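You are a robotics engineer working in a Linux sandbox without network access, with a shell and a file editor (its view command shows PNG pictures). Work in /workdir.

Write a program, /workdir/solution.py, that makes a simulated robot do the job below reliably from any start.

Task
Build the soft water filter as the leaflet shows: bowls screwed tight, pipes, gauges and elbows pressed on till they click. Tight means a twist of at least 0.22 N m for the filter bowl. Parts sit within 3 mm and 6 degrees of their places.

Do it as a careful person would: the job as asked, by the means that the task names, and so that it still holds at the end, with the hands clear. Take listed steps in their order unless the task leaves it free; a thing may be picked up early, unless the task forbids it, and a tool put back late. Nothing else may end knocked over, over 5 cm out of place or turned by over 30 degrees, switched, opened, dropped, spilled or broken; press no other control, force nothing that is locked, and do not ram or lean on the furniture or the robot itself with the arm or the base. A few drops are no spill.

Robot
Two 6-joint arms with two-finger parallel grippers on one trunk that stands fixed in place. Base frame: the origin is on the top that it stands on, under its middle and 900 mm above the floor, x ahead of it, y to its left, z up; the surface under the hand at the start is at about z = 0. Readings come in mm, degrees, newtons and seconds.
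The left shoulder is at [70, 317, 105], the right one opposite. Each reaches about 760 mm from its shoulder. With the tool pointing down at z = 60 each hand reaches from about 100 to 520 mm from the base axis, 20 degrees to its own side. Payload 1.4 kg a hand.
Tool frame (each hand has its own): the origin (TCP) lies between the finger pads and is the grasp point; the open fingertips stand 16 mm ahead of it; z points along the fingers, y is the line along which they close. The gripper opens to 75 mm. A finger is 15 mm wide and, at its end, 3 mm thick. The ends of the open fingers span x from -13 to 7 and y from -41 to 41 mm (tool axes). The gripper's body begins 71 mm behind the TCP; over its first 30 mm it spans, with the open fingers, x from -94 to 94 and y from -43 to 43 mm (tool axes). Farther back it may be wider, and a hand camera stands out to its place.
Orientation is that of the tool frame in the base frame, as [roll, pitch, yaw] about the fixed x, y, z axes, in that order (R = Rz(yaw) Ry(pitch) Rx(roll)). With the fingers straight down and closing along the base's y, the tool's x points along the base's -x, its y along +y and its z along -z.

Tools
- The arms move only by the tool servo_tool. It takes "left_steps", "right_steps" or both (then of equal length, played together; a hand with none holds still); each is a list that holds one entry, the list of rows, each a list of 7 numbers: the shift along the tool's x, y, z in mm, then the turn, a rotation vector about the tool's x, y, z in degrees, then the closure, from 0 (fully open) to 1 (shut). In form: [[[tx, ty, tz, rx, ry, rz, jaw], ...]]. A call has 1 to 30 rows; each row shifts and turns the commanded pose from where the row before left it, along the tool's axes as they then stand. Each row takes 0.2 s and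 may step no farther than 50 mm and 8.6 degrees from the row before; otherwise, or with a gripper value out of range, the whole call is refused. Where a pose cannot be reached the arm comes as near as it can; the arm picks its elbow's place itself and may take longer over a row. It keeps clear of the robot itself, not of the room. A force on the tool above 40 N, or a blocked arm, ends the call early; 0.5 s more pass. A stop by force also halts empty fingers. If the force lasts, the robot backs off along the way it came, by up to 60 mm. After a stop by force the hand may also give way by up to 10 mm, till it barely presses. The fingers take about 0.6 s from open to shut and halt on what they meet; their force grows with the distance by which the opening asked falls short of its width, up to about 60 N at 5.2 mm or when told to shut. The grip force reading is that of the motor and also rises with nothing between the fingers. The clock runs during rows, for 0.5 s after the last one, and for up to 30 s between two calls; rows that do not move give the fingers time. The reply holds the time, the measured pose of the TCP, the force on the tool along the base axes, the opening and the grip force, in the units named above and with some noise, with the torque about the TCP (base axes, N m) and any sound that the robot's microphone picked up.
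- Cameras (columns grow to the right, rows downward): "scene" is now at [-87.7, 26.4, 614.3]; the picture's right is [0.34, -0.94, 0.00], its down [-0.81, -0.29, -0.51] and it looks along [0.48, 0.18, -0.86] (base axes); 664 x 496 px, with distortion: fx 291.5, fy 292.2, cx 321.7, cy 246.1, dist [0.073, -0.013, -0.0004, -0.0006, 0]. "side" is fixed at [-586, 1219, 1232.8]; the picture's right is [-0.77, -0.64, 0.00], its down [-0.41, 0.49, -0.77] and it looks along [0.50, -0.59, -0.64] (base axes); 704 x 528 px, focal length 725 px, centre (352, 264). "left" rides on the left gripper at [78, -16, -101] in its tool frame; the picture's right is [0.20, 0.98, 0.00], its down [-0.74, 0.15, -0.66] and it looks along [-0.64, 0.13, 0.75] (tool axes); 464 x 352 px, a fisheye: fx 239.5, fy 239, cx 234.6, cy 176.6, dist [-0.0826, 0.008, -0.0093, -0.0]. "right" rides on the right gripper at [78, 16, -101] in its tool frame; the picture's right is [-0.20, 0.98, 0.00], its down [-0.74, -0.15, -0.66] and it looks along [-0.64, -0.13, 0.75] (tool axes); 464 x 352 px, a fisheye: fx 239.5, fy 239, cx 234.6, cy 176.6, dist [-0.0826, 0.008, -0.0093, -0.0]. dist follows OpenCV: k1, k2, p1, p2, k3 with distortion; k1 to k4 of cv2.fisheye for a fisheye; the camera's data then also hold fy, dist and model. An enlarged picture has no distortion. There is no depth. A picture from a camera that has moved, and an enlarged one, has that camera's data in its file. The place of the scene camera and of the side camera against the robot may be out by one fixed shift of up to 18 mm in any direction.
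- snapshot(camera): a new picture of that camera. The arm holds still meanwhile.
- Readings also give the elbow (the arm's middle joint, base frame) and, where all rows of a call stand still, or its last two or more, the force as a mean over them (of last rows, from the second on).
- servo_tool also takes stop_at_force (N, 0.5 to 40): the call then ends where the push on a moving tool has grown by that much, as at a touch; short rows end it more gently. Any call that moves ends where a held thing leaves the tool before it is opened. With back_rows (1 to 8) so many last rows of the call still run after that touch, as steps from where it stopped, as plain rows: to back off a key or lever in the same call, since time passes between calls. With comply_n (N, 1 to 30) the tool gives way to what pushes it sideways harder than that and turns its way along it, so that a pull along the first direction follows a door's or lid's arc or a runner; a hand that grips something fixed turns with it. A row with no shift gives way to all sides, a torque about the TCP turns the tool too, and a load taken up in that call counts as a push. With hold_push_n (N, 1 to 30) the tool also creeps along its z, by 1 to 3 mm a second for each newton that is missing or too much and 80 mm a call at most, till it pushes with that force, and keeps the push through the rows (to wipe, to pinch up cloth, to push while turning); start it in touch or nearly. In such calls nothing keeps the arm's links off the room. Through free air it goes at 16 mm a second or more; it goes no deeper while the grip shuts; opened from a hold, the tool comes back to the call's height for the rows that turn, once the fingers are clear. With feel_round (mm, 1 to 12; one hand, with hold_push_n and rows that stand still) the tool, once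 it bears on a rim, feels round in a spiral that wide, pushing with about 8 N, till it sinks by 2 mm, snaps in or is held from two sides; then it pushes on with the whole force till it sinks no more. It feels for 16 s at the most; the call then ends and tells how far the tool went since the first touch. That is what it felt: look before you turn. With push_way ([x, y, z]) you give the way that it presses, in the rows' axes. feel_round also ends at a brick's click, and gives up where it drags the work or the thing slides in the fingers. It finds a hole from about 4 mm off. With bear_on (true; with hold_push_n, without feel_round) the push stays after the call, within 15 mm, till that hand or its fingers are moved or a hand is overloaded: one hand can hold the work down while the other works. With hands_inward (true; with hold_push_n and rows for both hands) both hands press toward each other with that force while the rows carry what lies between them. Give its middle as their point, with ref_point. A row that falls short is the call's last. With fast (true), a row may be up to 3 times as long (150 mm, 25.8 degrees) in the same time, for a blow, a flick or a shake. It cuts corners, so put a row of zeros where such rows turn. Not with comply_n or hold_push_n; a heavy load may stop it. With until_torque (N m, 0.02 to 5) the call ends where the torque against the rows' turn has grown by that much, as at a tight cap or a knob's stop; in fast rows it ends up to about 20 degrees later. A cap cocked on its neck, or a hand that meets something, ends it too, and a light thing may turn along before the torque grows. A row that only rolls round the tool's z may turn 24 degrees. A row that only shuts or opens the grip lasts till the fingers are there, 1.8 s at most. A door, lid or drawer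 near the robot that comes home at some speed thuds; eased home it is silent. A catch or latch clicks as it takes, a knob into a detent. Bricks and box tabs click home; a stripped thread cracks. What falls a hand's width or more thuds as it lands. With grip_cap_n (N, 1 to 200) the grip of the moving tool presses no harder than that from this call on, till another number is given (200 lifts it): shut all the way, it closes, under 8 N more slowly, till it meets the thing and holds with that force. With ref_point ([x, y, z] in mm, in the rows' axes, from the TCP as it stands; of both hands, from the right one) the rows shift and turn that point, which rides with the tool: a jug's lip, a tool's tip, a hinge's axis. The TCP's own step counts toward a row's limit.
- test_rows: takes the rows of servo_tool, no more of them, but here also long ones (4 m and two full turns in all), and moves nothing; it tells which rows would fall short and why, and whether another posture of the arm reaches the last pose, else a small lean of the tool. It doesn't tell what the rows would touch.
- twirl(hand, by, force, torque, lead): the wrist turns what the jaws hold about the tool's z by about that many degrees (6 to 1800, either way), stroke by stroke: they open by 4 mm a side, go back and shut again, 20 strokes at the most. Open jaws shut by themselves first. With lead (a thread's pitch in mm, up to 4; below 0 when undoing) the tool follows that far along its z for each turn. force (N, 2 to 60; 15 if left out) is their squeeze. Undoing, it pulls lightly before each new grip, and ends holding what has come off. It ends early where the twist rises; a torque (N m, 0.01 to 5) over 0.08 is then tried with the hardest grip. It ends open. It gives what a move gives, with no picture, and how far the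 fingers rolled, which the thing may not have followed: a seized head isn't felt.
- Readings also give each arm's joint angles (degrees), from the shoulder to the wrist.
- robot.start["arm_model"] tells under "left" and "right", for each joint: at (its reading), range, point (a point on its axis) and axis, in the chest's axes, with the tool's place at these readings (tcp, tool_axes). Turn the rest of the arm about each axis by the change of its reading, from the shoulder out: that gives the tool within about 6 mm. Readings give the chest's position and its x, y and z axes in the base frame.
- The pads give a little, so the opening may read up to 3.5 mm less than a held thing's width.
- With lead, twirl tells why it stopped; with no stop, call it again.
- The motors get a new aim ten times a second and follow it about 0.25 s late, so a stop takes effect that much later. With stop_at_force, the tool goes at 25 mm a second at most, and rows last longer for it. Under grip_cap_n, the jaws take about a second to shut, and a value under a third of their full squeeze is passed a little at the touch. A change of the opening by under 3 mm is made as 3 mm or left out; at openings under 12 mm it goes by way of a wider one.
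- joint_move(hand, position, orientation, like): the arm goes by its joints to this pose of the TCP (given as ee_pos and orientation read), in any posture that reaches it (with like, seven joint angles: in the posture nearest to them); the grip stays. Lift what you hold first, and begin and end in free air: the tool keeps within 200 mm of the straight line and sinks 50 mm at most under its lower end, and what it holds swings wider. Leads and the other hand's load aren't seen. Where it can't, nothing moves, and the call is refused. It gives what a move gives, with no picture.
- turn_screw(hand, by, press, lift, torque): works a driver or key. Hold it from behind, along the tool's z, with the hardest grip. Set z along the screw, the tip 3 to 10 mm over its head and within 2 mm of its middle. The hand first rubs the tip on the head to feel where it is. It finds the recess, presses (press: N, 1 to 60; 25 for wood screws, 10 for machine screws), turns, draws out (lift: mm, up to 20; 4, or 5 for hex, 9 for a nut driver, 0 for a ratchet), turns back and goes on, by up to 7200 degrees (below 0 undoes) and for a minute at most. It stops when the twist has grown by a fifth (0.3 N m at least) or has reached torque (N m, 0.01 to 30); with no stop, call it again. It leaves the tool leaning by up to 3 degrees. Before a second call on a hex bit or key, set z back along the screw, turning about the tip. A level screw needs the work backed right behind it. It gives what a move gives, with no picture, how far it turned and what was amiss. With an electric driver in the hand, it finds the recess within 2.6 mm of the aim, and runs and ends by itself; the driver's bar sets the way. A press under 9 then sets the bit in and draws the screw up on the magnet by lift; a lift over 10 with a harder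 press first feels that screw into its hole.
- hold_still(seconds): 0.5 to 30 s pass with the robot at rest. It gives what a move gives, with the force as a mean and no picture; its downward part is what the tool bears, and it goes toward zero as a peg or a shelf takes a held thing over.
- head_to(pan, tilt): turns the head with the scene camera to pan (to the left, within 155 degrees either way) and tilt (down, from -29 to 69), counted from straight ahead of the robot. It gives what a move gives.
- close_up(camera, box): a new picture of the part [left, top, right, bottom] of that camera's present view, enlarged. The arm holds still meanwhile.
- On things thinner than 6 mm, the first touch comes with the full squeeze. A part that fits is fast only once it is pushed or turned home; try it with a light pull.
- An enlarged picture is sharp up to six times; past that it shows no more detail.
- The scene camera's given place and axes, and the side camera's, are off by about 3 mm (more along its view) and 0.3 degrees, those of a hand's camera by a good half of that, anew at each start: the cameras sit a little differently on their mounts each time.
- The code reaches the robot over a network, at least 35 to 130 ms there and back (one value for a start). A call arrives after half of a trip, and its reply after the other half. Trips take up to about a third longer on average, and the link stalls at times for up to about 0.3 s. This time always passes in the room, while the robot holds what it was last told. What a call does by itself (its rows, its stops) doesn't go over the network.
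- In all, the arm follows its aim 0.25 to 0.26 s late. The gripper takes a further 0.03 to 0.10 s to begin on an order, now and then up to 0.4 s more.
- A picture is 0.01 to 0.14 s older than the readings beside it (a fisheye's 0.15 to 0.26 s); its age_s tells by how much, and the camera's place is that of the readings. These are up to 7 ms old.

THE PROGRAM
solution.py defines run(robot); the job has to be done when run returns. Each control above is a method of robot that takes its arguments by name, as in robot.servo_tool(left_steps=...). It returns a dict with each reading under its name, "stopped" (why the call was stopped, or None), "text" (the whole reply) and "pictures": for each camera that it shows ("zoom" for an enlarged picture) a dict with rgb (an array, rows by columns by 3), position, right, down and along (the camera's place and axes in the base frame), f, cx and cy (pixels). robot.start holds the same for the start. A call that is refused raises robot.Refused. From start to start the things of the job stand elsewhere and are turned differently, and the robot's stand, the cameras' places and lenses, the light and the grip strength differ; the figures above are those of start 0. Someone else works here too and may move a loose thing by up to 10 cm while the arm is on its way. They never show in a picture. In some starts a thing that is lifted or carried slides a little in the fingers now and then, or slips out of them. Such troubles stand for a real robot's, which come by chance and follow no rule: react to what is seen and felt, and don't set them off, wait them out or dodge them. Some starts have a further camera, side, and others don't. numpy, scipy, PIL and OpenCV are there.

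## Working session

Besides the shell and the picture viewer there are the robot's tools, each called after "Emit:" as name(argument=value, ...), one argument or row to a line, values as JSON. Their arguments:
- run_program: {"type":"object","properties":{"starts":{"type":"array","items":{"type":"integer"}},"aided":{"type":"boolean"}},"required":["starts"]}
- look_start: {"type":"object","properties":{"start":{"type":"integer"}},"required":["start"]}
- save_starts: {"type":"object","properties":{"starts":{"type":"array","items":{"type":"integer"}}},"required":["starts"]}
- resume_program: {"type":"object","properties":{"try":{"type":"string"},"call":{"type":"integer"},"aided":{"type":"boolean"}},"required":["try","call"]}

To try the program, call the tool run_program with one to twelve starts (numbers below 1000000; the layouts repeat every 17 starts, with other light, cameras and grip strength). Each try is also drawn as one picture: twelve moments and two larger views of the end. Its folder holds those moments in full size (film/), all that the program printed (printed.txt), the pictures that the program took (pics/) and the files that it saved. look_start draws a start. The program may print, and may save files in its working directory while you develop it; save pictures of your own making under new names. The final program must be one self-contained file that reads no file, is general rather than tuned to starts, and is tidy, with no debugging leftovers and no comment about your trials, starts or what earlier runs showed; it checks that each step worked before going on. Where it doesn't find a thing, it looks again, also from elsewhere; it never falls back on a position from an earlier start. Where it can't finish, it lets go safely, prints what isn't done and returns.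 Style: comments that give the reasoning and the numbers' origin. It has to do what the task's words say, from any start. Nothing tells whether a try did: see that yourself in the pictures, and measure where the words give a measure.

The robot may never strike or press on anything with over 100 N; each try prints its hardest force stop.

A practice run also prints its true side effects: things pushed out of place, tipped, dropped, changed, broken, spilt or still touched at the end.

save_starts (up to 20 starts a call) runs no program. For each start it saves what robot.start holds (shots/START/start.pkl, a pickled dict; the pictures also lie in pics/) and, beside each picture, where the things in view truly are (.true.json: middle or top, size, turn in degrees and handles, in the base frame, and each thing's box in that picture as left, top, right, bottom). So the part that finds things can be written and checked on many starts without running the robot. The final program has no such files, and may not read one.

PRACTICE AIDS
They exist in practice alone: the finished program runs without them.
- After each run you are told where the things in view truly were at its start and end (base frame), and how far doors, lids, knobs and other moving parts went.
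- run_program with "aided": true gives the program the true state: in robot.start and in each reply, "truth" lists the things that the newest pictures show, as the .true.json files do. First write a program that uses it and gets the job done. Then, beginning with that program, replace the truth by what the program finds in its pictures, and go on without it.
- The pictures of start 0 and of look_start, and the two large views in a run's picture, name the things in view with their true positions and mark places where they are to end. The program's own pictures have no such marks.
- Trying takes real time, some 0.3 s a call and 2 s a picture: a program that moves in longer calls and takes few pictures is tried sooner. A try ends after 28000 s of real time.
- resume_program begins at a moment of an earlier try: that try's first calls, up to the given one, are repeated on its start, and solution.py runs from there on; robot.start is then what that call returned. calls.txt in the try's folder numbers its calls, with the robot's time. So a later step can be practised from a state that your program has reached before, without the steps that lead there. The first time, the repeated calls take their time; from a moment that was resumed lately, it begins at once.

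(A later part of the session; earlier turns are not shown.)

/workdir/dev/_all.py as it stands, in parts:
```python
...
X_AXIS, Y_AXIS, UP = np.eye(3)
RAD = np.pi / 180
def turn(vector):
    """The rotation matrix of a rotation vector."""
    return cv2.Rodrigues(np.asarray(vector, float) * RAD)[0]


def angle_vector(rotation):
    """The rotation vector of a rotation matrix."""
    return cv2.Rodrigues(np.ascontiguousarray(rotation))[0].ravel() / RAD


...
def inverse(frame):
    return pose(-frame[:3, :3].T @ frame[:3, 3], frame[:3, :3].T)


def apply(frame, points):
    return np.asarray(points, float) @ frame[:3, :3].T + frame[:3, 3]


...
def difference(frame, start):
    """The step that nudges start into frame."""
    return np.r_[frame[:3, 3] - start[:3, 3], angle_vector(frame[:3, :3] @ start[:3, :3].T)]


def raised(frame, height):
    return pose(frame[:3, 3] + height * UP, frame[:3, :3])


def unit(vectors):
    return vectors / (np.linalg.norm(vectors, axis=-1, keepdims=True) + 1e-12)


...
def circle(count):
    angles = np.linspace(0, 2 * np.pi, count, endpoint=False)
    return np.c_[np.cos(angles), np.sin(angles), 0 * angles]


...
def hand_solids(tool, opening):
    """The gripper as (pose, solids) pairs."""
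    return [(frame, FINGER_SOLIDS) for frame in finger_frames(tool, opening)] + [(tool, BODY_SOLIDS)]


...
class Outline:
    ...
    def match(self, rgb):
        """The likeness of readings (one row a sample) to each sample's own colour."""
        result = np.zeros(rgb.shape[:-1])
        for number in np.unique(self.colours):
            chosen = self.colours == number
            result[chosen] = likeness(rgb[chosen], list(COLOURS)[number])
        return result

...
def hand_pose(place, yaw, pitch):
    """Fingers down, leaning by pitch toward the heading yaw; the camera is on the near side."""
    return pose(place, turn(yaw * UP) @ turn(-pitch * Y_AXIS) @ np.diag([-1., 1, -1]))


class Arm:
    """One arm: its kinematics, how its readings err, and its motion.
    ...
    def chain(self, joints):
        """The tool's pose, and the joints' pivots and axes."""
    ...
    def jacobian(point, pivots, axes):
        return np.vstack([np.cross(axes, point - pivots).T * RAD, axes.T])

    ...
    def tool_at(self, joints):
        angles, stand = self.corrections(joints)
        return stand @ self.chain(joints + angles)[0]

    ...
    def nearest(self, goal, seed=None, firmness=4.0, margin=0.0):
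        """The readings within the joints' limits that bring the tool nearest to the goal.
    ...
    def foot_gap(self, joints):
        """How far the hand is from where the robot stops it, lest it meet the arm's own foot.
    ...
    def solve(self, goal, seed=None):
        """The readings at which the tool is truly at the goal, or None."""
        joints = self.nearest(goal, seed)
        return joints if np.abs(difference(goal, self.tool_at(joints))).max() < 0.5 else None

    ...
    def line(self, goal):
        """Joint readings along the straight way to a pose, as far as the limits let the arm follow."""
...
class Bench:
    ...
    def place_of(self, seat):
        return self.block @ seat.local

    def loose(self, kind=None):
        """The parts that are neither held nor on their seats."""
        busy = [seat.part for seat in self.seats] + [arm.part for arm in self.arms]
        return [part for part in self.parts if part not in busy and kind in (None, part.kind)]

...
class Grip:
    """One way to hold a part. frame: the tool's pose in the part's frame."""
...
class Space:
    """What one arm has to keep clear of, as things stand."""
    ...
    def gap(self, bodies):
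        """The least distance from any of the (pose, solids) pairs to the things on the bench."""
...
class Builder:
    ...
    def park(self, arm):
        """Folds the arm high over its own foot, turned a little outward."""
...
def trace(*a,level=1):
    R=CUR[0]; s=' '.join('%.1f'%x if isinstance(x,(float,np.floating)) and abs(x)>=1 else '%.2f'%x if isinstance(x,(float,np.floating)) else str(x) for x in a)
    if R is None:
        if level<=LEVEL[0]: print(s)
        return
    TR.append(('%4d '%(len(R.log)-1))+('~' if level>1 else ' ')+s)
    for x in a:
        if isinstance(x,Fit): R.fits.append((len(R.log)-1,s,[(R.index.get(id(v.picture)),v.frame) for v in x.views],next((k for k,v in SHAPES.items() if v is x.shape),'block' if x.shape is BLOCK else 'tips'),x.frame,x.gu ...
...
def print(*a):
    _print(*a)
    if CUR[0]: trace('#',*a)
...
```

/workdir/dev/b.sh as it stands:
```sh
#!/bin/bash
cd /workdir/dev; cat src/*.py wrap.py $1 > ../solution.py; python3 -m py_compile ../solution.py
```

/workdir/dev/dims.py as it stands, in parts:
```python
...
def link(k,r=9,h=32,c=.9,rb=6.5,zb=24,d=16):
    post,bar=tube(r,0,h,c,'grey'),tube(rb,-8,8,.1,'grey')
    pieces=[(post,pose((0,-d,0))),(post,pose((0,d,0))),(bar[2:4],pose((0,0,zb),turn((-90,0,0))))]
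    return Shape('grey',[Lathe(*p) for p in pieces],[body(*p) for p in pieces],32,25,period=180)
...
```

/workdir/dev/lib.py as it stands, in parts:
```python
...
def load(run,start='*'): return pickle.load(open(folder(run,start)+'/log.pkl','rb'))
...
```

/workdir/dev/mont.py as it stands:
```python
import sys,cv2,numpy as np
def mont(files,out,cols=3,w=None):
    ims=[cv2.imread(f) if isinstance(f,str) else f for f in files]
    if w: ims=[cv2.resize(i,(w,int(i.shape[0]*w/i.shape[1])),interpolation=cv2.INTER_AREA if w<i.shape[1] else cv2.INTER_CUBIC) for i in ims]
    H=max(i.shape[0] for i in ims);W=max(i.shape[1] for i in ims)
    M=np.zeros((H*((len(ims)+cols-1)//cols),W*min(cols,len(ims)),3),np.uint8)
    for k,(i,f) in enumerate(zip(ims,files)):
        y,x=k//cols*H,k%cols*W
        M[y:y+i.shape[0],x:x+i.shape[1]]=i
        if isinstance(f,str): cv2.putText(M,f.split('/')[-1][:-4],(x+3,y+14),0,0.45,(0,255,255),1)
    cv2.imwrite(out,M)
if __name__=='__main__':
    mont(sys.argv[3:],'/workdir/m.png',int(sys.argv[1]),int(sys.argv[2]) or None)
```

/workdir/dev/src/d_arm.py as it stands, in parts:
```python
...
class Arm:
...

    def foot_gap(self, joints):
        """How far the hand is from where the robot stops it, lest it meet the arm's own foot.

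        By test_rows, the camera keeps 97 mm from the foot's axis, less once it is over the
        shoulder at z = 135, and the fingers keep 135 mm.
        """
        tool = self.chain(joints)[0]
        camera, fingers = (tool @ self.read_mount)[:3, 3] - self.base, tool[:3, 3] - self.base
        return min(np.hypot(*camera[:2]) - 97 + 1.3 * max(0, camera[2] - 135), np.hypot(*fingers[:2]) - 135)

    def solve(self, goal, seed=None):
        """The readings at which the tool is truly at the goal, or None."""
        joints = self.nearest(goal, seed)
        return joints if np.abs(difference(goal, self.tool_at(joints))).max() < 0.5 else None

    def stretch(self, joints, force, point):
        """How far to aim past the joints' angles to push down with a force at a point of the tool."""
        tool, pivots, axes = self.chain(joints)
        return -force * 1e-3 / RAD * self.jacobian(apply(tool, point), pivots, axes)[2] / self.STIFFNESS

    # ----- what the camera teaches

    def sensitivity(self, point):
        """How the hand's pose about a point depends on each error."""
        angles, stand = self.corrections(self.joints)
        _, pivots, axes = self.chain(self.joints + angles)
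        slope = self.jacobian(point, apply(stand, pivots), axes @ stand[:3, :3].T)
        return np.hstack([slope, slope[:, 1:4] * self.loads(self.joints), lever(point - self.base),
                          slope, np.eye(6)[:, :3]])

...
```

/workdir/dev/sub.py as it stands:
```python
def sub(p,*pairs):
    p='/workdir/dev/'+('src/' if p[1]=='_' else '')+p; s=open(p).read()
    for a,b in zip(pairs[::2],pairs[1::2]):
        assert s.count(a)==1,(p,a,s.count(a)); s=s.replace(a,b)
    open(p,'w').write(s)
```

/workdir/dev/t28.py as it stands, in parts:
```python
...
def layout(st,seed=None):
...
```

```bash
cat /tmp/bash_jobs.1000/d3352bd01516/stdout | tail -14; tail -5 /tmp/bash_jobs.1000/d3352bd01516/stderr
```

```text
2
 3 None [335. 180.] l22 1.6 2.9  0|r38 1.6 2.7  4|r38 1.7 2.9  7|l15 0.0 0.0  0|l30 2.2 0.0 28|l15 0.0 0.0  0|l38 0.1 0.1  4|l38 0.1 0.1  4|l45 2.3 0.1 31|l22 0.1 3.7  0|r38 0.1 1.6  3|l38 0.0 0.8  0|l38 0.0 1.0  0|l38 2.0 4.3 28|r 8 0.4 1.8  1
 3 1 [335. 180.] l22 1.6 2.9  0|r38 1.6 2.7  4|r38 1.7 2.9  7|l15 0.0 0.0  0|l30 2.2 0.0 28|l15 0.0 0.0  0|l38 0.1 0.1  4|l38 0.1 0.1  4|l45 2.3 0.1 31|l22 2.4 2.1  0|r38 0.1 1.7  3|l38 0.0 0.6  0|l30 0.0 1.9  0|l38 2.0 4.7 28|r 8 0.3 1.7  1
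 3 2 [335. 180.] l22 1.6 2.8  0|r38 1.6 2.7  4|r38 1.7 2.9  7|l15 0.0 0.0  0|l30 2.1 0.0 28|l15 0.0 0.0  0|l38 0.1 0.1  4|l38 0.1 0.1  4|l45 2.3 0.1 31|         NONE|r38 0.1 1.5  3|l38 0.0 0.9  0|r38 0.0 0.0  0|l38 2.0 4.2 28|r 8 0.4 1.8  1
 3 3 [335. 180.] l22 1.6 2.8  0|r30 1.7 3.2  3|r38 1.7 2.9  7|l15 0.0 0.0  0|l30 2.1 0.0 28|l15 0.0 0.0  0|l38 0.1 0.1  4|l38 0.1 0.1  4|l45 2.3 0.1 31|         NONE|r38 0.1 1.6  3|l38 0.0 0.9  0|r38 0.2 0.5  0|l38 2.0 4.2 28|r 8 0.4 1.8  1
 0 None [301. 186.] l22 1.6 2.9  0|r30 1.6 2.8  0|r38 1.7 2.9  7|l15 0.0 0.0  0|l30 2.1 0.0 28|l15 0.0 0.0  0|l38 0.1 0.1  4|l38 0.1 0.1  4|l45 2.3 0.1 31|         NONE|r38 0.1 1.6  3|l38 0.0 1.4  0|l30 0.0 1.9  0|l38 2.3 4.6 29|r15 0.4 1.4  4
 0 1 [301. 186.] l22 1.6 2.9  0|r30 1.6 2.7  4|r38 1.7 2.9  7|l15 0.0 0.0  0|l30 2.1 0.0 28|l15 0.0 0.0  0|l38 0.1 0.1  4|l38 0.1 0.1  4|l45 2.3 0.1 31|         NONE|r38 0.1 1.6  3|l30 0.1 2.1  0|r38 0.2 0.5  0|l38 2.2 4.7 29|r15 0.5 1.4  4
 0 2 [301. 186.] l22 1.6 2.9  0|r30 1.6 2.7  4|r38 1.7 2.9  7|l15 0.0 0.0  0|l30 2.1 0.0 28|l15 0.0 0.0  0|l38 0.1 0.1  4|l38 0.1 0.1  4|l45 2.3 0.1 31|         NONE|r38 0.1 1.6  3|l38 0.0 1.2  0|l22 0.0 2.9  0|l38 2.3 4.6 29|r15 0.5 1.4  4
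 0 3 [301. 186.] l22 1.6 2.9  0|r30 1.6 2.9  0|r38 1.7 2.9  7|l15 0.0 0.0  0|l30 2.1 0.0 28|l15 0.0 0.0  0|l38 0.1 0.1  4|l38 0.1 0.1  4|l45 2.3 0.1 31|         NONE|r38 0.1 1.7  3|l38 0.0 1.2  0|l30 0.0 1.9  0|l38 2.3 4.7 29|r15 0.4 1.4  4
13 None [287. 182.] l22 1.6 2.9  0|r30 1.6 2.7  3|r38 1.7 2.9  7|l15 0.0 0.0  0|l30 2.1 0.0 28|l15 0.0 0.0  0|l38 0.1 0.1  4|l38 0.1 0.1  4|l45 2.3 0.1 31|         NONE|r38 0.1 1.7  3|l30 0.1 2.2  0|r38 0.3 0.8  0|l38 2.3 5.1 30|r15 0.4 1.4  2
13 1 [287. 182.] l22 1.6 2.8  0|r30 1.6 2.7  0|r38 1.7 2.9  7|l15 0.0 0.0  0|l30 2.1 0.0 28|l15 0.0 0.0  0|l38 0.1 0.1  4|l38 0.1 0.1  4|l45 2.3 0.1 31|         NONE|r38 0.1 1.6  3|l 0 0.6 3.9 17|r38 0.3 0.8  0|l38 2.3 6.0 30|r15 1.5 1.4  2
13 2 [287. 182.] l22 1.6 2.9  0|r30 1.6 2.8  3|r38 1.7 2.9  7|l15 0.0 0.0  0|l30 2.2 0.0 28|l15 0.0 0.0  0|l38 0.1 0.1  4|l38 0.1 0.1  4|l45 2.3 0.1 31|         NONE|r38 0.1 1.7  3|l38 0.0 1.4  0|l30 0.0 2.5  0|l38 2.3 5.8 30|r15 0.3 1.4  2
13 3 [287. 182.] l22 1.6 2.9  0|r30 1.6 2.7  3|r38 1.7 2.9  7|l15 0.0 0.0  0|l30 2.1 0.0 28|l15 0.0 0.0  0|l38 0.1 0.1  4|l38 0.1 0.1  4|l45 2.3 0.1 31|         NONE|r38 0.1 1.7  3|l38 0.0 1.9  0|l22 0.4 3.0  0|l38 2.3 5.7 30|r15 0.4 1.4  2
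[(0, [301.0, 186.0]), (1, [331.0, 182.0]), (2, [326.0, 192.0]), (3, [335.0, 180.0]), (4, [335.0, 180.0]), (5, [319.0, 191.0]), (6, [335.0, 180.0]), (7, [293.0, 188.0]), (8, [307.0, 188.0]), (9, [327.0, 187.0]), (10, [308.0, 189.0]), (11, [335.0, 180.0]), (12, [318.0, 188.0]), (13, [287.0, 182.0]), (14, [335.0, 180.0]), (15, [335.0, 180.0]), (16, [300.0, 187.0])]

real	12m12.914s
user	24m3.008s
sys	0m0.464s
```

```bash
cd /workdir/dev && cat > t29.py <<'E'
from t28 import *
for st,seed in ((13,None),(13,2),(13,3),(7,None),(3,None)):
    B=layout(st,seed); b=B.bench
    for seat in b.seats[:9]: seat.part=b.loose(seat.kind)[0]; seat.part.frame=b.place_of(seat)
    seat=b.seats[9]; link=b.loose('link pipe')[0]
    for arm in b.arms:
      for p in (8,15,18,22,26,30):
        g=Grip(11,8,0,p,50); tool=b.place_of(seat)@g.frame; q=arm.solve(tool)
        if q is None: 
            if seed is None and p==22: print(st,'right',arm.nearest(tool),difference(tool,arm.tool_at(arm.nearest(tool))))
            continue
        T,piv,ax=arm.chain(q); J=arm.jacobian(apply(T,g.mouth),piv,ax); out=unit((T[:3,3]-arm.base)*(1,1,0))
        f=lambda F,h:arm.foot_gap(q+(h*out-F*UP)@J[:3]*1e-3/RAD/arm.STIFFNESS)
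        qp=arm.solve(link.frame@g.frame)
        print(st,seed,arm.side,p,'gap %.1f'%Space(b,arm).gap(hand_solids(tool,60)),'foot',np.array([f(0,0),f(24,0),f(32,0),f(32,2),f(32,4),f(32,6)]),'pick foot',None if qp is None else round(arm.foot_gap(qp),1),q)
E
OMP_NUM_THREADS=1 python3 t29.py
```

```text
13 None left 8 gap -8.7 foot [59.3 26.1 19.2 28.3 38.  48. ] pick foot 0.2 [ 20.3 -13.7 129.   57.3  92.9  21.1]
13 None left 15 gap -6.4 foot [37.   4.6 -1.9  6.7 15.9 25.6] pick foot -5.0 [ 22.7 -20.6 133.7  53.1  96.   23. ]
13 None left 18 gap -1.6 foot [ 27.4  -2.6 -10.   -1.8   7.   16.4] pick foot -6.7 [ 23.9 -23.5 135.7  51.4  97.5  23.8]
13 None left 22 gap 4.5 foot [ 18.3 -11.3 -19.6 -12.2  -3.9   5. ] pick foot -8.6 [ 25.6 -27.5 138.4  49.2  99.7  24.9]
13 None left 26 gap 10.1 foot [ 15.5 -19.1 -30.8 -21.1 -13.7  -5.5] pick foot -10.0 [ 27.6 -31.4 141.1  47.1 102.1  26.1]
13 None left 30 gap 10.1 foot [ 13.2 -25.8 -43.  -28.4 -22.1 -14.7] pick foot -11.1 [ 29.9 -35.3 143.8  45.2 104.9  27.4]
13 right [ 73.7  63.9  20.   86.3 111.3  71.8] [10.8 30.   3.1 -2.9  1.1  0.4]
13 2 left 8 gap -8.7 foot [75.7 44.1 31.8 38.6 48.1 58.1] pick foot 7.6 [ 18.3 -12.7 126.5  56.7  92.1  24.1]
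13 2 left 15 gap -6.4 foot [61.9 18.5  7.8 16.5 25.7 35.3] pick foot 1.8 [ 20.5 -19.5 131.2  52.4  95.   25.8]
13 2 left 18 gap -1.6 foot [53.1  8.5 -0.6  7.7 16.6 25.9] pick foot -0.2 [ 21.6 -22.4 133.2  50.7  96.4  26.6]
13 2 left 22 gap 4.5 foot [ 41.2  -0.7 -11.8  -3.2   5.1  14.1] pick foot -2.4 [ 23.2 -26.4 135.9  48.4  98.5  27.6]
13 2 left 26 gap 10.1 foot [ 31.5  -9.1 -25.5 -12.9  -5.3   3.1] pick foot -4.2 [ 25.  -30.3 138.6  46.2 100.8  28.7]
13 2 left 30 gap 10.1 foot [ 29.1 -16.5 -38.1 -23.4 -14.4  -6.8] pick foot -5.6 [ 27.1 -34.2 141.3  44.2 103.3  29.9]
13 3 left 8 gap -8.7 foot [33.3 15.1 11.9 21.  30.6 40.7] pick foot -6.0 [ 20.7 -15.8 132.3  55.7  99.   22.9]
13 3 left 15 gap -6.4 foot [17.2 -1.9 -7.7  0.6  9.6 19.2] pick foot -10.5 [ 23.2 -22.6 137.   51.6 102.1  24.7]
13 3 left 18 gap -1.6 foot [ 14.8  -8.6 -15.1  -7.3   1.3  10.5] pick foot -11.8 [ 24.4 -25.6 139.   50.  103.6  25.6]
13 3 left 22 gap 4.5 foot [ 12.1 -16.6 -25.9 -16.7  -8.9  -0.3] pick foot -13.2 [ 26.2 -29.5 141.7  47.9 105.8  26.8]
13 3 left 26 gap 10.1 foot [  9.7 -23.7 -38.2 -24.7 -17.9 -10. ] pick foot -14.1 [ 28.2 -33.4 144.3  45.8 108.3  28. ]
13 3 left 30 gap 10.1 foot [  7.8 -29.8 -48.9 -34.5 -25.5 -18.6] pick foot -14.7 [ 30.5 -37.2 147.   44.  111.   29.3]
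7 None left 8 gap -8.7 foot [56.4 23.6 16.6 25.9 35.6 45.8] pick foot 18.0 [ 17.9 -12.6 128.2  56.7  92.3  16.8]
7 None left 15 gap -6.4 foot [33.1 -0.1 -6.9  1.9 11.3 21.1] pick foot 12.5 [ 19.8 -19.7 133.2  52.3  94.8  18.2]
7 None left 18 gap -1.6 foot [ 23.   -8.2 -16.2  -7.7   1.3  10.9] pick foot 10.7 [ 20.7 -22.7 135.3  50.4  96.   18.8]
7 None left 22 gap 4.5 foot [ 13.7 -18.2 -27.3 -19.6 -11.1  -2. ] pick foot 8.6 [ 22.1 -26.8 138.2  48.   97.7  19.7]
7 None left 26 gap 10.1 foot [ 10.3 -27.2 -36.5 -30.  -22.4 -14. ] pick foot 6.9 [ 23.7 -30.9 141.   45.7  99.7  20.6]
7 None left 30 gap 10.1 foot [  7.4 -34.9 -43.4 -38.4 -32.1 -24.7] pick foot 5.6 [ 25.5 -35.1 143.9  43.4 101.9  21.5]
7 right [ 73.3  63.9  20.   86.3 111.5  73.7] [14.1 37.6  3.5 -3.5  1.4  0.6]
3 None left 8 gap -8.7 foot [97.3 60.4 56.6 66.2 76.2 86.6] pick foot 34.1 [ 16.9  -3.1 120.1  55.4  92.3  16.8]
3 None left 15 gap -6.4 foot [73.3 38.1 30.5 39.9 49.9 60.2] pick foot 25.6 [ 18.5  -9.7 125.9  49.6  94.7  17.9]
3 None left 18 gap -1.6 foot [62.8 28.7 19.5 28.9 38.8 49. ] pick foot 22.5 [ 19.2 -12.6 128.4  47.1  95.9  18.4]
3 None left 22 gap 4.5 foot [52.4 16.6  5.5 14.6 24.2 34.3] pick foot 18.7 [ 20.3 -16.3 131.7  43.9  97.5  19. ]
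3 None left 26 gap 10.1 foot [48.5  5.1 -7.8  0.9 10.2 20. ] pick foot 15.4 [ 21.5 -20.1 135.1  40.6  99.3  19.5]
3 None left 30 gap 10.1 foot [ 45.1  -5.8 -20.1 -11.9  -3.1   6.4] pick foot 12.5 [ 22.9 -23.8 138.5  37.4 101.2  20.1]
3 right [ 69.2  63.6  20.   86.3 111.1  69.2] [21.9 44.7  0.8 -2.2  1.3  1.5]
```

```bash
cd /workdir/dev && cat > e9.py <<'E'
def main(R):
    B=Builder(R); out=[]; rnd=np.random.default_rng(0)
    for arm,n in zip(B.bench.arms,(260,60)):
        B.park(arm)
        def test(goal):
            mid=raised(goal,20); mid[:3,3]+=unit((goal[:3,3]-arm.base)*(1,1,0))*80
            fr=[arm.chain(arm.joints+arm.lag)[0],mid,goal]; st=[inverse(a)@b for a,b in zip(fr,fr[1:])]
            return R._r.test_rows(**{arm.side+'_steps':[[[*s[:3,3].tolist(),*angle_vector(s[:3,:3]).tolist(),0.3] for s in st]]})['text']
        for _ in range(n):
            hd,z,pitch,sw=rnd.uniform(-40,45),rnd.uniform(15,130),rnd.uniform(0,45),rnd.uniform(-55,55)
            lo,hi=110,250; why=''
            for _ in range(6):
                r=(lo+hi)/2; g=hand_pose(arm.base+turn(hd*UP)@(r,0,z),hd+sw,pitch); t=test(g)
                if 'short' in t and 'row 2' in t: lo=r; why=t
                else: hi=r
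            g=hand_pose(arm.base+turn(hd*UP)@((hi+lo)/2,0,z),hd+sw,pitch); q=arm.nearest(g)
            out.append((arm.side,hd,z,pitch,sw,(hi+lo)/2,q,why,g))
    pickle.dump(out,open('foot.pkl','wb'))
E
./b.sh e9.py
```

```text
(no output)
```

Emit:
run_program(
  starts=[0],
)

```text
start 0: the program ran to its end; ended at 111 s after 1924 calls; force stops 0; side effects: none; picture: runs/025_start0/film.png
truly, at the start (base frame, mm): filter block middle [301.0, 186.0, 35.0], turned -89.0 degrees; sealing ring middle [312.0, -148.0, 19.0], turned -89.0 degrees; sediment cartridge middle [310.0, 487.0, 47.0], turned -89.0 degrees; sealing ring middle [313.0, -233.0, 19.0], turned -89.0 degrees; carbon cartridge middle [308.0, 572.0, 47.0], turned -89.0 degrees; sealing ring middle [413.0, -232.0, 19.0], turned -89.0 degrees; resin cartridge middle [312.0, 402.0, 47.0], turned -89.0 degrees; filter bowl middle [407.0, 403.0, 55.0], turned -89.0 degrees; filter bowl middle [405.0, 488.0, 55.0], turned -89.0 degrees; filter bowl middle [403.0, 573.0, 55.0], turned -89.0 degrees; inlet elbow middle [209.0, 562.0, 26.0], turned -89.0 degrees; outlet elbow middle [223.0, -233.0, 26.0], turned -89.0 degrees; pressure gauge middle [210.0, 485.0, 27.0], turned -89.0 degrees; link pipe middle [211.0, 407.0, 25.0], turned -89.0 degrees; pressure gauge middle [222.0, -155.0, 27.0], turned -89.0 degrees; link pipe middle [412.0, -142.0, 25.0], turned -89.0 degrees
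truly, at the end (base frame, mm): filter block middle [301.0, 186.0, 35.0], turned -89.0 degrees; sealing ring middle [312.0, -148.0, 19.0], turned -89.0 degrees; sediment cartridge middle [310.0, 487.0, 47.0], turned -89.0 degrees; sealing ring middle [313.0, -233.0, 19.0], turned -89.0 degrees; carbon cartridge middle [308.0, 572.0, 47.0], turned -89.0 degrees; sealing ring middle [413.0, -232.0, 19.0], turned -89.0 degrees; resin cartridge middle [312.0, 402.0, 47.0], turned -89.0 degrees; filter bowl middle [407.0, 403.0, 55.0], turned -89.0 degrees; filter bowl middle [405.0, 488.0, 55.0], turned -89.0 degrees; filter bowl middle [403.0, 573.0, 55.0], turned -89.0 degrees; inlet elbow middle [209.0, 562.0, 26.0], turned -89.0 degrees; outlet elbow middle [223.0, -233.0, 26.0], turned -89.0 degrees; pressure gauge middle [210.0, 485.0, 27.0], turned -89.0 degrees; link pipe middle [211.0, 407.0, 25.0], turned -89.0 degrees; pressure gauge middle [222.0, -155.0, 27.0], turned -89.0 degrees; link pipe middle [412.0, -142.0, 25.0], turned -89.0 degrees
cpu 5
```

```bash
cd /workdir/dev && cat > t26.py <<'E'
from lib import *
import re
from scipy.optimize import least_squares
D=pickle.load(open('../runs/025_start0/foot.pkl','rb'))
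class Rb: pass
R=Rb(); R.start=load(24,'0')[0][2]; A={s:Arm(R,s) for s in('left','right')}
rows=[]
for s,hd,z,p,sw,r,q,why,g in D:
    if 'body' not in why: continue
    a=A[s]; m=1 if s=='left' else -1
    J1=turn(q[0]*UP) # into the frame that turns with joint 1
    cam=J1@((g@a.read_mount)[:3,3]-a.base); tcp=J1@(g[:3,3]-a.base)
    rows.append([m,hd,z,p,sw,r,*cam,*tcp,a.foot_gap(q),q[1]])
r=np.array(rows); print(len(r))
im=np.full((900,1500,3),255,np.uint8)
for x in r:
    c=cv2.applyColorMap(np.uint8([[np.clip((x[8]-30)*1.5,0,255)]]),cv2.COLORMAP_JET)[0,0].tolist()
    cv2.circle(im,(int(350-x[7]*2.5),int(500-x[6]*2.5)),5 if x[0]>0 else 3,c,-1)
    c=cv2.applyColorMap(np.uint8([[np.clip(abs(x[4])*4.5,0,255)]]),cv2.COLORMAP_JET)[0,0].tolist()
    cv2.circle(im,(int(800+np.hypot(x[6],x[7])*4),int(880-x[8]*4)),5 if x[0]>0 else 3,c,-1)
for k in (50,100): cv2.circle(im,(350,500),int(k*2.5),(0,0,0),1); cv2.line(im,(800+4*k,0),(800+4*k,900),(0,0,0),1)
for k in (50,100,150): cv2.line(im,(800,880-4*k),(1500,880-4*k),(0,0,0),1)
cv2.imwrite('/workdir/m.png',im); pickle.dump(r,open('foot.pkl','wb'))
E
python3 t26.py
```

```text
219
```

View /workdir/m.png

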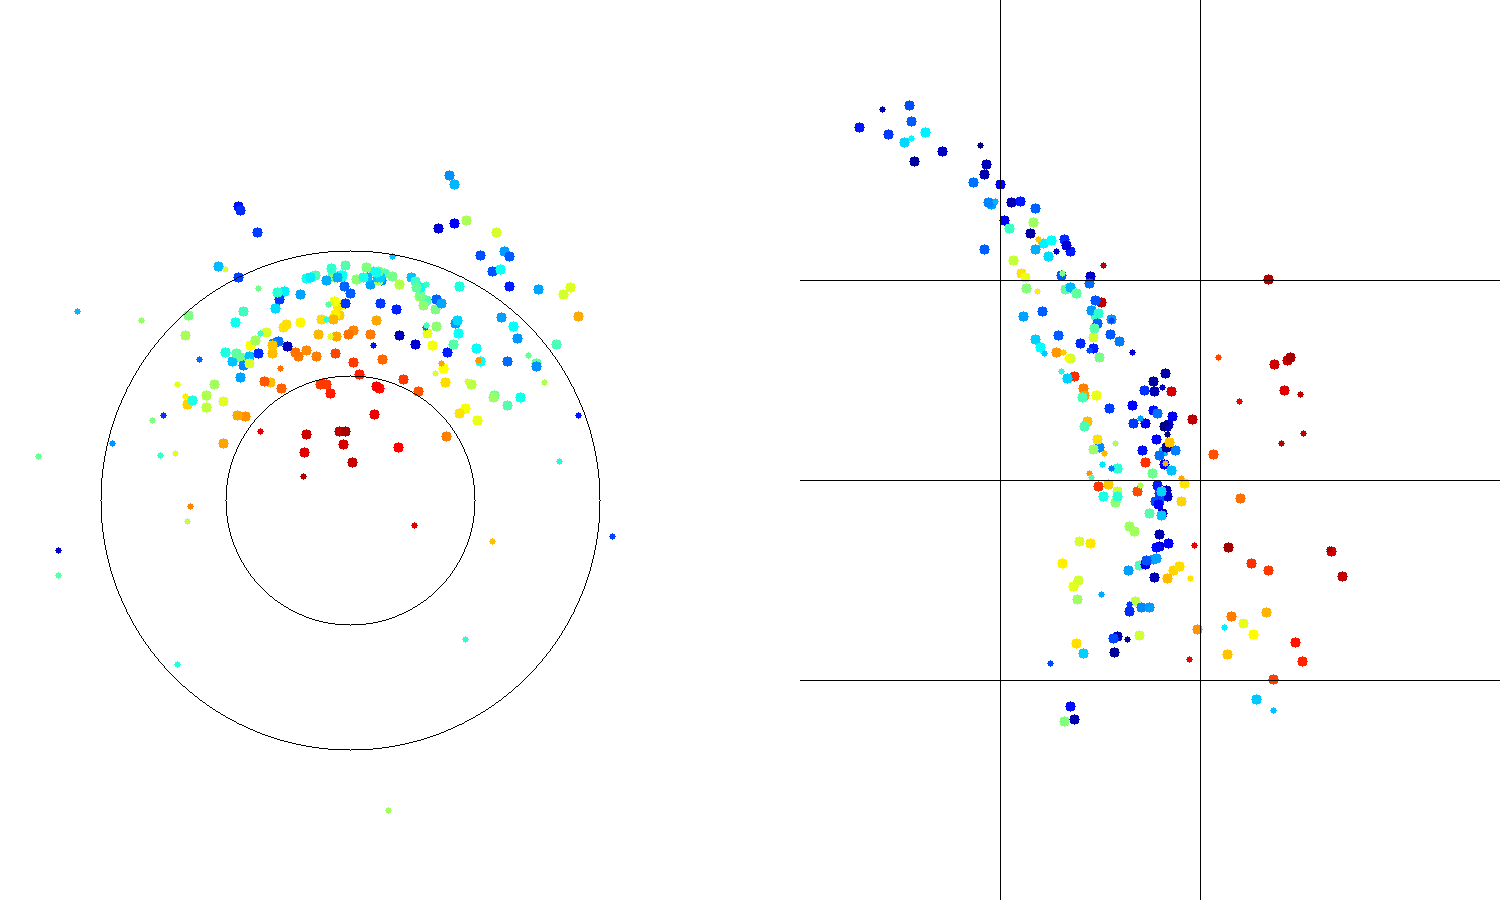

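```bash
cd /workdir/dev && cat > t30.py <<'E'
from lib import *
from scipy.optimize import least_squares
D=pickle.load(open('../runs/025_start0/foot.pkl','rb'))
class Rb: pass
R=Rb(); R.start=load(24,'0')[0][2]; A={s:Arm(R,s) for s in('left','right')}
S=[]
for s,hd,z,p,sw,r,q,why,g in D:
    if 'body' not in why: continue
    a=A[s]; T,piv,ax=a.chain(q)
    if np.abs(difference(T,g)).max()>1: continue
    S.append((T,piv,a.base,1 if s=='left' else -1,z,p,sw,r))
def seg(P,a,b):
    t=np.clip((P-a)@(b-a)/((b-a)@(b-a)),0,1); return np.linalg.norm(P-a-t*(b-a))
def model(x,s):
    T,piv,base,m=s[:4]; c=apply(T,(x[0],x[1]*m,x[2])); t=apply(T,(x[5],0,x[6]))
    return np.array([seg(c,piv[1],piv[2])-x[3],np.linalg.norm(c-piv[1])-x[8],seg(c,base,base+x[9]*UP)-x[4],seg(t,base,piv[1])-x[7]])
for x0 in ([78,-16,-101,67,70,0,0,115,72,60],[78,-16,-101,60,70,-30,-60,100,72,100]):
    r=least_squares(lambda x:np.r_[[model(x,s).min() for s in S],0.02*(x-x0)],np.array(x0,float),loss='soft_l1'); f=r.fun[:len(S)]
    print(r.x,np.percentile(f,[2,10,50,90,98]),np.bincount([model(r.x,s).argmin() for s in S]))
for s,e in zip(S,f):
    if abs(e)>5: print(np.array(s[3:]),round(e),model(r.x,s).argmin())
x=np.array([78,-16,-101,0,0,0,0,0,0,0.])
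d=np.array([[seg(apply(s[0],(78,-16*s[3],-101)),s[1][1],s[1][2]),seg(apply(s[0],(78,-16*s[3],-101)),s[1][1],s[1][1]*(1,1,0)),s[7],s[6]] for s in S])
k=d[:,2]>145; print(np.percentile(np.minimum(d[k,0],d[k,1]),[2,10,50,90,98]),k.sum(),np.percentile(d[~k,2],[10,50,90,100]))
E
python3 t30.py
```

```text
[  81.4  -17.3 -112.1   63.    70.6 -105.7  -28.5  176.3   63.8   11.4] [-7.9 -4.8  0.1  3.1 32.1] [ 65 101   3  50]
[  81.3  -17.3 -112.2   63.1   59.7 -105.2  -28.8  175.7   63.9  100. ] [-7.9 -4.8  0.1  3.2 32. ] [ 65 100   4  50]
[  1.   18.9  32.8 -35.7 205.2] 34 1
[  1.  124.8  22.5  -8.2 126.4] -7 0
[  1.   22.6  37.9 -47.7 192. ] 48 3
[  1.   42.8  40.  -30.2 165.8] -6 1
[  1.   29.6  38.9 -48.5 187.7] 43 3
[  1.   36.   39.6  34.4 165.8] 29 3
[  1.   43.4   6.4  18.7 117.7] -6 0
[  1.   36.6  30.3 -33.5 154.8] -7 1
[  1.  100.6   8.  -12.3 119.8] -10 0
[  1.   98.5   3.9 -11.5 113.3] -11 0
[  1.  111.   17.2 -19.2 122. ] -7 0
[  1.   15.   33.5  38.7 143.9] 13 3
[  1.   52.9  42.5 -33.1 157. ] -5 1
[  1.   95.1   6.1 -20.6 115.5] -10 0
[  1.   37.5  43.7  18.8 157. ] 6 1
[  1.   33.   32.   37.9 119.8] -8 3
[  1.  118.5  20.2 -10.3 130.8] -7 0
[  1.   34.9  38.3  42.8 128.6] -7 3
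[  1.   40.3  25.9  32.5 113.3] -6 3
[  1.   25.1  33.2  39.6 157. ] 25 3
[  1.   37.9  41.8 -33.  178.9] 11 1
[  1.   80.1  44.   -8.8 216.1] -5 1
[  1.   32.8  44.6  46.1 135.2] -8 3
[  1.   48.4  43.5  15.9 187.7] 8 1
[  1.   42.8  36.2  37.4 124.2] -6 3
[  1.   23.8  34.6 -41.4 174.5] 25 1
[  1.   17.5  25.3  39.2 113.3] -7 3
[  1.   25.9  43.7  18.4 213.9] 41 1
[ -1.   36.6   4.1 -18.3 119.8] -6 0
[ -1.  109.1  15.5  21.1 117.7] -7 0
[ -1.   30.3  37.5  20.6 222.7] 21 1
[ -1.  111.7  12.9   2.3 115.5] -8 0
[ -1.   15.2  40.  -18.2 218.3] 46 1
[ -1.   84.8   1.4  -0.2 122. ] -6 0
[ -1.   17.9   9.7 -40.  117.7] 13 3
[49.2 58.7 65.6 72.5 99.5] 133 [115.5 126.4 139.5 143.9]
```

```bash
cd /workdir/dev && python3 - <<'E'
from sub import sub
s=open('src/d_arm.py').read(); a=s.index('    def foot_gap'); b=s.index('    def solve(')
s=s[:a]+'''    def foot_gap(self, joints):
        """How far the hand is from where the robot stops it, lest it meet its own arm.

        By test_rows, the camera's body keeps 64 mm from the upper arm and stays over or beside
        the foot's plate, and the fingers keep 140 mm from the foot's axis.
        """
        tool, (_, shoulder, elbow, *_), _ = self.chain(joints)
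        camera = apply(tool, self.read_mount[:3, 3] + (3, 0, -11))
        upward = unit(elbow - shoulder)
        beside = camera - shoulder - max(0, (camera - shoulder) @ upward) * upward
        return min(np.linalg.norm(beside) - 64, max(np.linalg.norm((camera - self.base)[:2]) - 130, camera[2] - 70),
                   np.linalg.norm((tool[:3, 3] - self.base)[:2]) - 140)

'''+s[b:]
a=s.index('    def stretch('); b=s.index('    # ----- what the camera')
s=s[:a]+'''    def stretch(self, joints, force, point):
        """How far to aim past the joints' angles to push down with a force at a point of the tool.

        Where the robot would refuse that aim, the push leans outward, by up to 12 degrees.
        """
        tool, pivots, axes = self.chain(joints)
        slope = self.jacobian(apply(tool, point), pivots, axes)[:3] * 1e-3 / RAD / self.STIFFNESS
        for lean in np.linspace(0, 0.21, 8):
            stretch = force * (lean * unit((tool[:3, 3] - self.base) * (1, 1, 0)) - UP) @ slope
            if not force or self.foot_gap(joints + stretch) > 10:
                break
        return stretch

'''+s[b:]
open('src/d_arm.py','w').write(s)
E
sed -i 's/for p in (8,15,18,22,26,30)/for p in (15,19,22,26)/' t29.py; OMP_NUM_THREADS=1 python3 t29.py | cut -c1-100
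python3 - <<'E'
from lib import *
D=pickle.load(open('../runs/025_start0/foot.pkl','rb'))
class Rb: pass
R=Rb(); R.start=load(24,'0')[0][2]; A={s:Arm(R,s) for s in('left','right')}
g=np.array([(A[s].foot_gap(q),z,p,sw,r) for s,hd,z,p,sw,r,q,why,g in D if 'body' in why and np.abs(difference(A[s].chain(q)[0],g)).max()<1])
print(np.percentile(g[:,0],[0,10,50,90,95,98,100])); print(g[g[:,0]>4])
k=(g[:,2]>10)&(g[:,2]<30)&(g[:,1]<70)&(g[:,4]>145); print(np.sort(g[k,0]))
E
```

```text
13 None left 15 gap -6.4 foot [47.1 16.3  2.8 18.7 33.5 41. ] pick foot 12.5 [ 22.7 -20.6 133.7  53.
13 None left 19 gap -0.3 foot [ 41.8   5.2 -11.8   3.9  19.7  29.8] pick foot 9.2 [ 24.3 -24.5 136.4
13 None left 22 gap 4.5 foot [ 37.5  -2.8 -22.4  -6.9   8.8  22. ] pick foot 7.4 [ 25.6 -27.5 138.4 
13 None left 26 gap 10.1 foot [ 32.2 -12.8 -35.8 -20.5  -5.2  10.2] pick foot 6.1 [ 27.6 -31.4 141.1
13 right [ 73.7  63.9  20.   86.3 111.3  71.8] [10.8 30.   3.1 -2.9  1.1  0.4]
13 2 left 15 gap -6.4 foot [63.5 24.7  8.8 24.5 40.4 51.9] pick foot 17.7 [ 20.5 -19.5 131.2  52.4  
13 2 left 19 gap -0.3 foot [58.8 13.4 -6.   9.5 25.2 40.3] pick foot 13.6 [ 21.9 -23.4 133.9  50.1  
13 2 left 22 gap 4.5 foot [ 54.8   5.3 -16.8  -1.4  14.1  29.6] pick foot 11.2 [ 23.2 -26.4 135.9  4
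13 2 left 26 gap 10.1 foot [ 49.5  -5.  -30.5 -15.4  -0.2  15. ] pick foot 8.8 [ 25.  -30.3 138.6  4
13 3 left 15 gap -6.4 foot [36.5  6.9 -7.1  8.8 24.7 34. ] pick foot 7.8 [ 23.2 -22.6 137.   51.6 10
13 3 left 19 gap -0.3 foot [ 31.   -3.5 -21.   -5.4  10.3  23.7] pick foot 5.5 [ 24.8 -26.5 139.6  4
13 3 left 22 gap 4.5 foot [ 27.5 -10.8 -30.9 -15.5  -0.   15.5] pick foot 4.6 [ 26.2 -29.5 141.7  47
13 3 left 26 gap 10.1 foot [ 23.5 -19.8 -43.2 -28.2 -13.1   2. ] pick foot 4.6 [ 28.2 -33.4 144.3  4
7 None left 15 gap -6.4 foot [42.3 19.9  6.2 20.7 27.7 35.4] pick foot 28.3 [ 19.8 -19.7 133.2  52.3
7 None left 19 gap -0.3 foot [36.5  8.3 -9.1  6.6 15.7 22.7] pick foot 24.8 [ 21.1 -23.7 136.   49.8
7 None left 22 gap 4.5 foot [ 31.7  -0.1 -20.3  -4.7   7.4  13.8] pick foot 22.9 [ 22.1 -26.8 138.2 
7 None left 26 gap 10.1 foot [ 25.6 -10.8 -34.5 -19.2  -3.9   3.3] pick foot 21.2 [ 23.7 -30.9 141. 
7 right [ 73.3  63.9  20.   86.3 111.5  73.7] [14.1 37.6  3.5 -3.5  1.4  0.6]
3 None left 15 gap -6.4 foot [76.2 52.9 45.5 53.7 56.8 53.2] pick foot 37.6 [ 18.5  -9.7 125.9  49.6
3 None left 19 gap -0.3 foot [71.  41.5 30.2 40.2 48.4 50.2] pick foot 32.1 [ 19.5 -13.5 129.2  46.3
3 None left 22 gap 4.5 foot [66.6 32.8 18.5 30.1 37.8 46.3] pick foot 28.6 [ 20.3 -16.3 131.7  43.9 
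3 None left 26 gap 10.1 foot [60.4 21.   3.5 17.  24.3 32.5] pick foot 24.9 [ 21.5 -20.1 135.1  40.6
3 right [ 69.2  63.6  20.   86.3 111.1  69.2] [21.9 44.7  0.8 -2.2  1.3  1.5]
[-26.7 -20.2  -2.4   2.1   2.8   3.4   4.5]
[[  4.1 101.6  41.1  -2.6 216.1]
 [  4.5  25.1  33.2  39.6 157. ]
 [  4.   48.4  43.5  15.9 187.7]]
[-4.7 -4.5 -4.1 -3.  -2.7 -2.7 -2.4 -2.2 -1.7 -1.2 -0.6 -0.5 -0.3 -0.1  0.2  0.2  0.4  0.6  0.7  0.7  0.8  0.8  1.   1.2  1.7  1.8  1.9  2.   2.   2.2  2.2  2.3  2.3  2.7  3.1  3.2]
```

```bash
cd /workdir/dev && python3 - <<'E'
import glob,re,collections
import numpy as np
D=collections.defaultdict(list)
for f in sorted(glob.glob('../runs/02[0-3]_start*/trace.txt')):
    cur=''
    for l in open(f):
        m=re.match(r'\s*\d+\s+SEAT (.*?) (left|right)',l)
        if m: cur=m.group(1).split()[-1]
        m=re.match(r'\s*\d+\s+(inspect|held|review) ([a-z ]*).* s(\S+) c(\S+) v(\S+) q(\S+)',l)
        if m: D[m.group(1),m.group(2).strip() or cur].append([float(x) for x in m.groups()[2:]])
np.set_printoptions(precision=2,suppress=True)
for k in sorted(D):
    a=np.array(D[k]); print('%-30s'%' '.join(k),len(a),'s',np.percentile(a[:,0],[0,3,10,50]),'c',np.percentile(a[:,1],[0,10,50]),'v',np.percentile(a[:,2],[0,50]))
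E
grep -n "def foot_gap" -A3 src/d_arm.py | head; grep -c "felt_lag" src/d_arm.py
```

```text
held bowl                      159 s [0.54 0.59 0.76 0.82] c [0.64 0.69 0.79] v [0.8  0.84]
held carbon cartridge          36 s [0.7  0.79 0.82 0.9 ] c [0.83 0.89 0.93] v [0.74 0.77]
held gauge                     48 s [0.87 0.88 0.93 0.97] c [0.68 0.73 0.77] v [0.75 0.78]
held inlet elbow               27 s [0.66 0.68 0.71 0.92] c [0.44 0.51 0.61] v [0.5  0.53]
held link pipe                 151 s [0.9  0.92 0.94 0.96] c [0.62 0.86 0.98] v [0.76 0.81]
held outlet elbow              24 s [0.86 0.88 0.9  0.93] c [0.74 0.76 0.79] v [0.67 0.68]
held resin cartridge           42 s [0.89 0.9  0.93 0.96] c [0.63 0.74 0.8 ] v [0.7  0.71]
held ring                      163 s [0.73 0.88 0.93 0.98] c [0.56 0.85 0.92] v [0.52 0.77]
held sediment cartridge        42 s [0.93 0.93 0.94 0.97] c [0.69 0.74 0.8 ] v [0.7  0.72]
inspect bowl                   66 s [0.21 0.67 0.73 0.81] c [0.14 0.68 0.76] v [0.8 1. ]
inspect carbon cartridge       20 s [0.9  0.91 0.94 0.96] c [0.88 0.9  0.94] v [1. 1.]
inspect gauge                  20 s [0.85 0.87 0.9  0.95] c [0.92 0.93 0.94] v [1. 1.]
inspect inlet elbow            10 s [0.77 0.77 0.78 0.99] c [0.66 0.67 0.73] v [1. 1.]
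inspect link pipe              29 s [0.93 0.93 0.95 0.98] c [0.7  0.73 0.8 ] v [1. 1.]
inspect outlet elbow           8 s [0.98 0.98 0.98 0.99] c [0.87 0.87 0.91] v [1. 1.]
inspect resin cartridge        20 s [0.89 0.9  0.92 0.93] c [0.87 0.94 0.98] v [1. 1.]
inspect ring                   92 s [0.71 0.8  0.92 0.96] c [0.53 0.82 0.9 ] v [0.39 0.91]
inspect sediment cartridge     20 s [0.94 0.95 0.96 0.96] c [0.88 0.91 0.95] v [1. 1.]
review bowl                    227 s [0.61 0.68 0.72 0.78] c [0.42 0.47 0.59] v [0.99 1.  ]
review cartridge               30 s [0.79 0.79 0.8  0.95] c [0.94 0.98 0.99] v [0.68 0.68]
review elbow                   8 s [0.95 0.95 0.95 0.97] c [0.67 0.7  0.74] v [0.78 0.92]
review gauge                   10 s [0.88 0.88 0.89 0.95] c [0.86 0.88 0.91] v [1. 1.]
review pipe                    12 s [0.86 0.86 0.86 0.91] c [0.88 0.9  0.99] v [0.86 1.  ]
review ring                    73 s [0.51 0.53 0.68 0.92] c [0.37 0.76 0.9 ] v [0.3  0.47]
125:    def foot_gap(self, joints):
126-        """How far the hand is from where the robot stops it, lest it meet its own arm.
127-
128-        By test_rows, the camera's body keeps 64 mm from the upper arm and stays over or beside
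4
```

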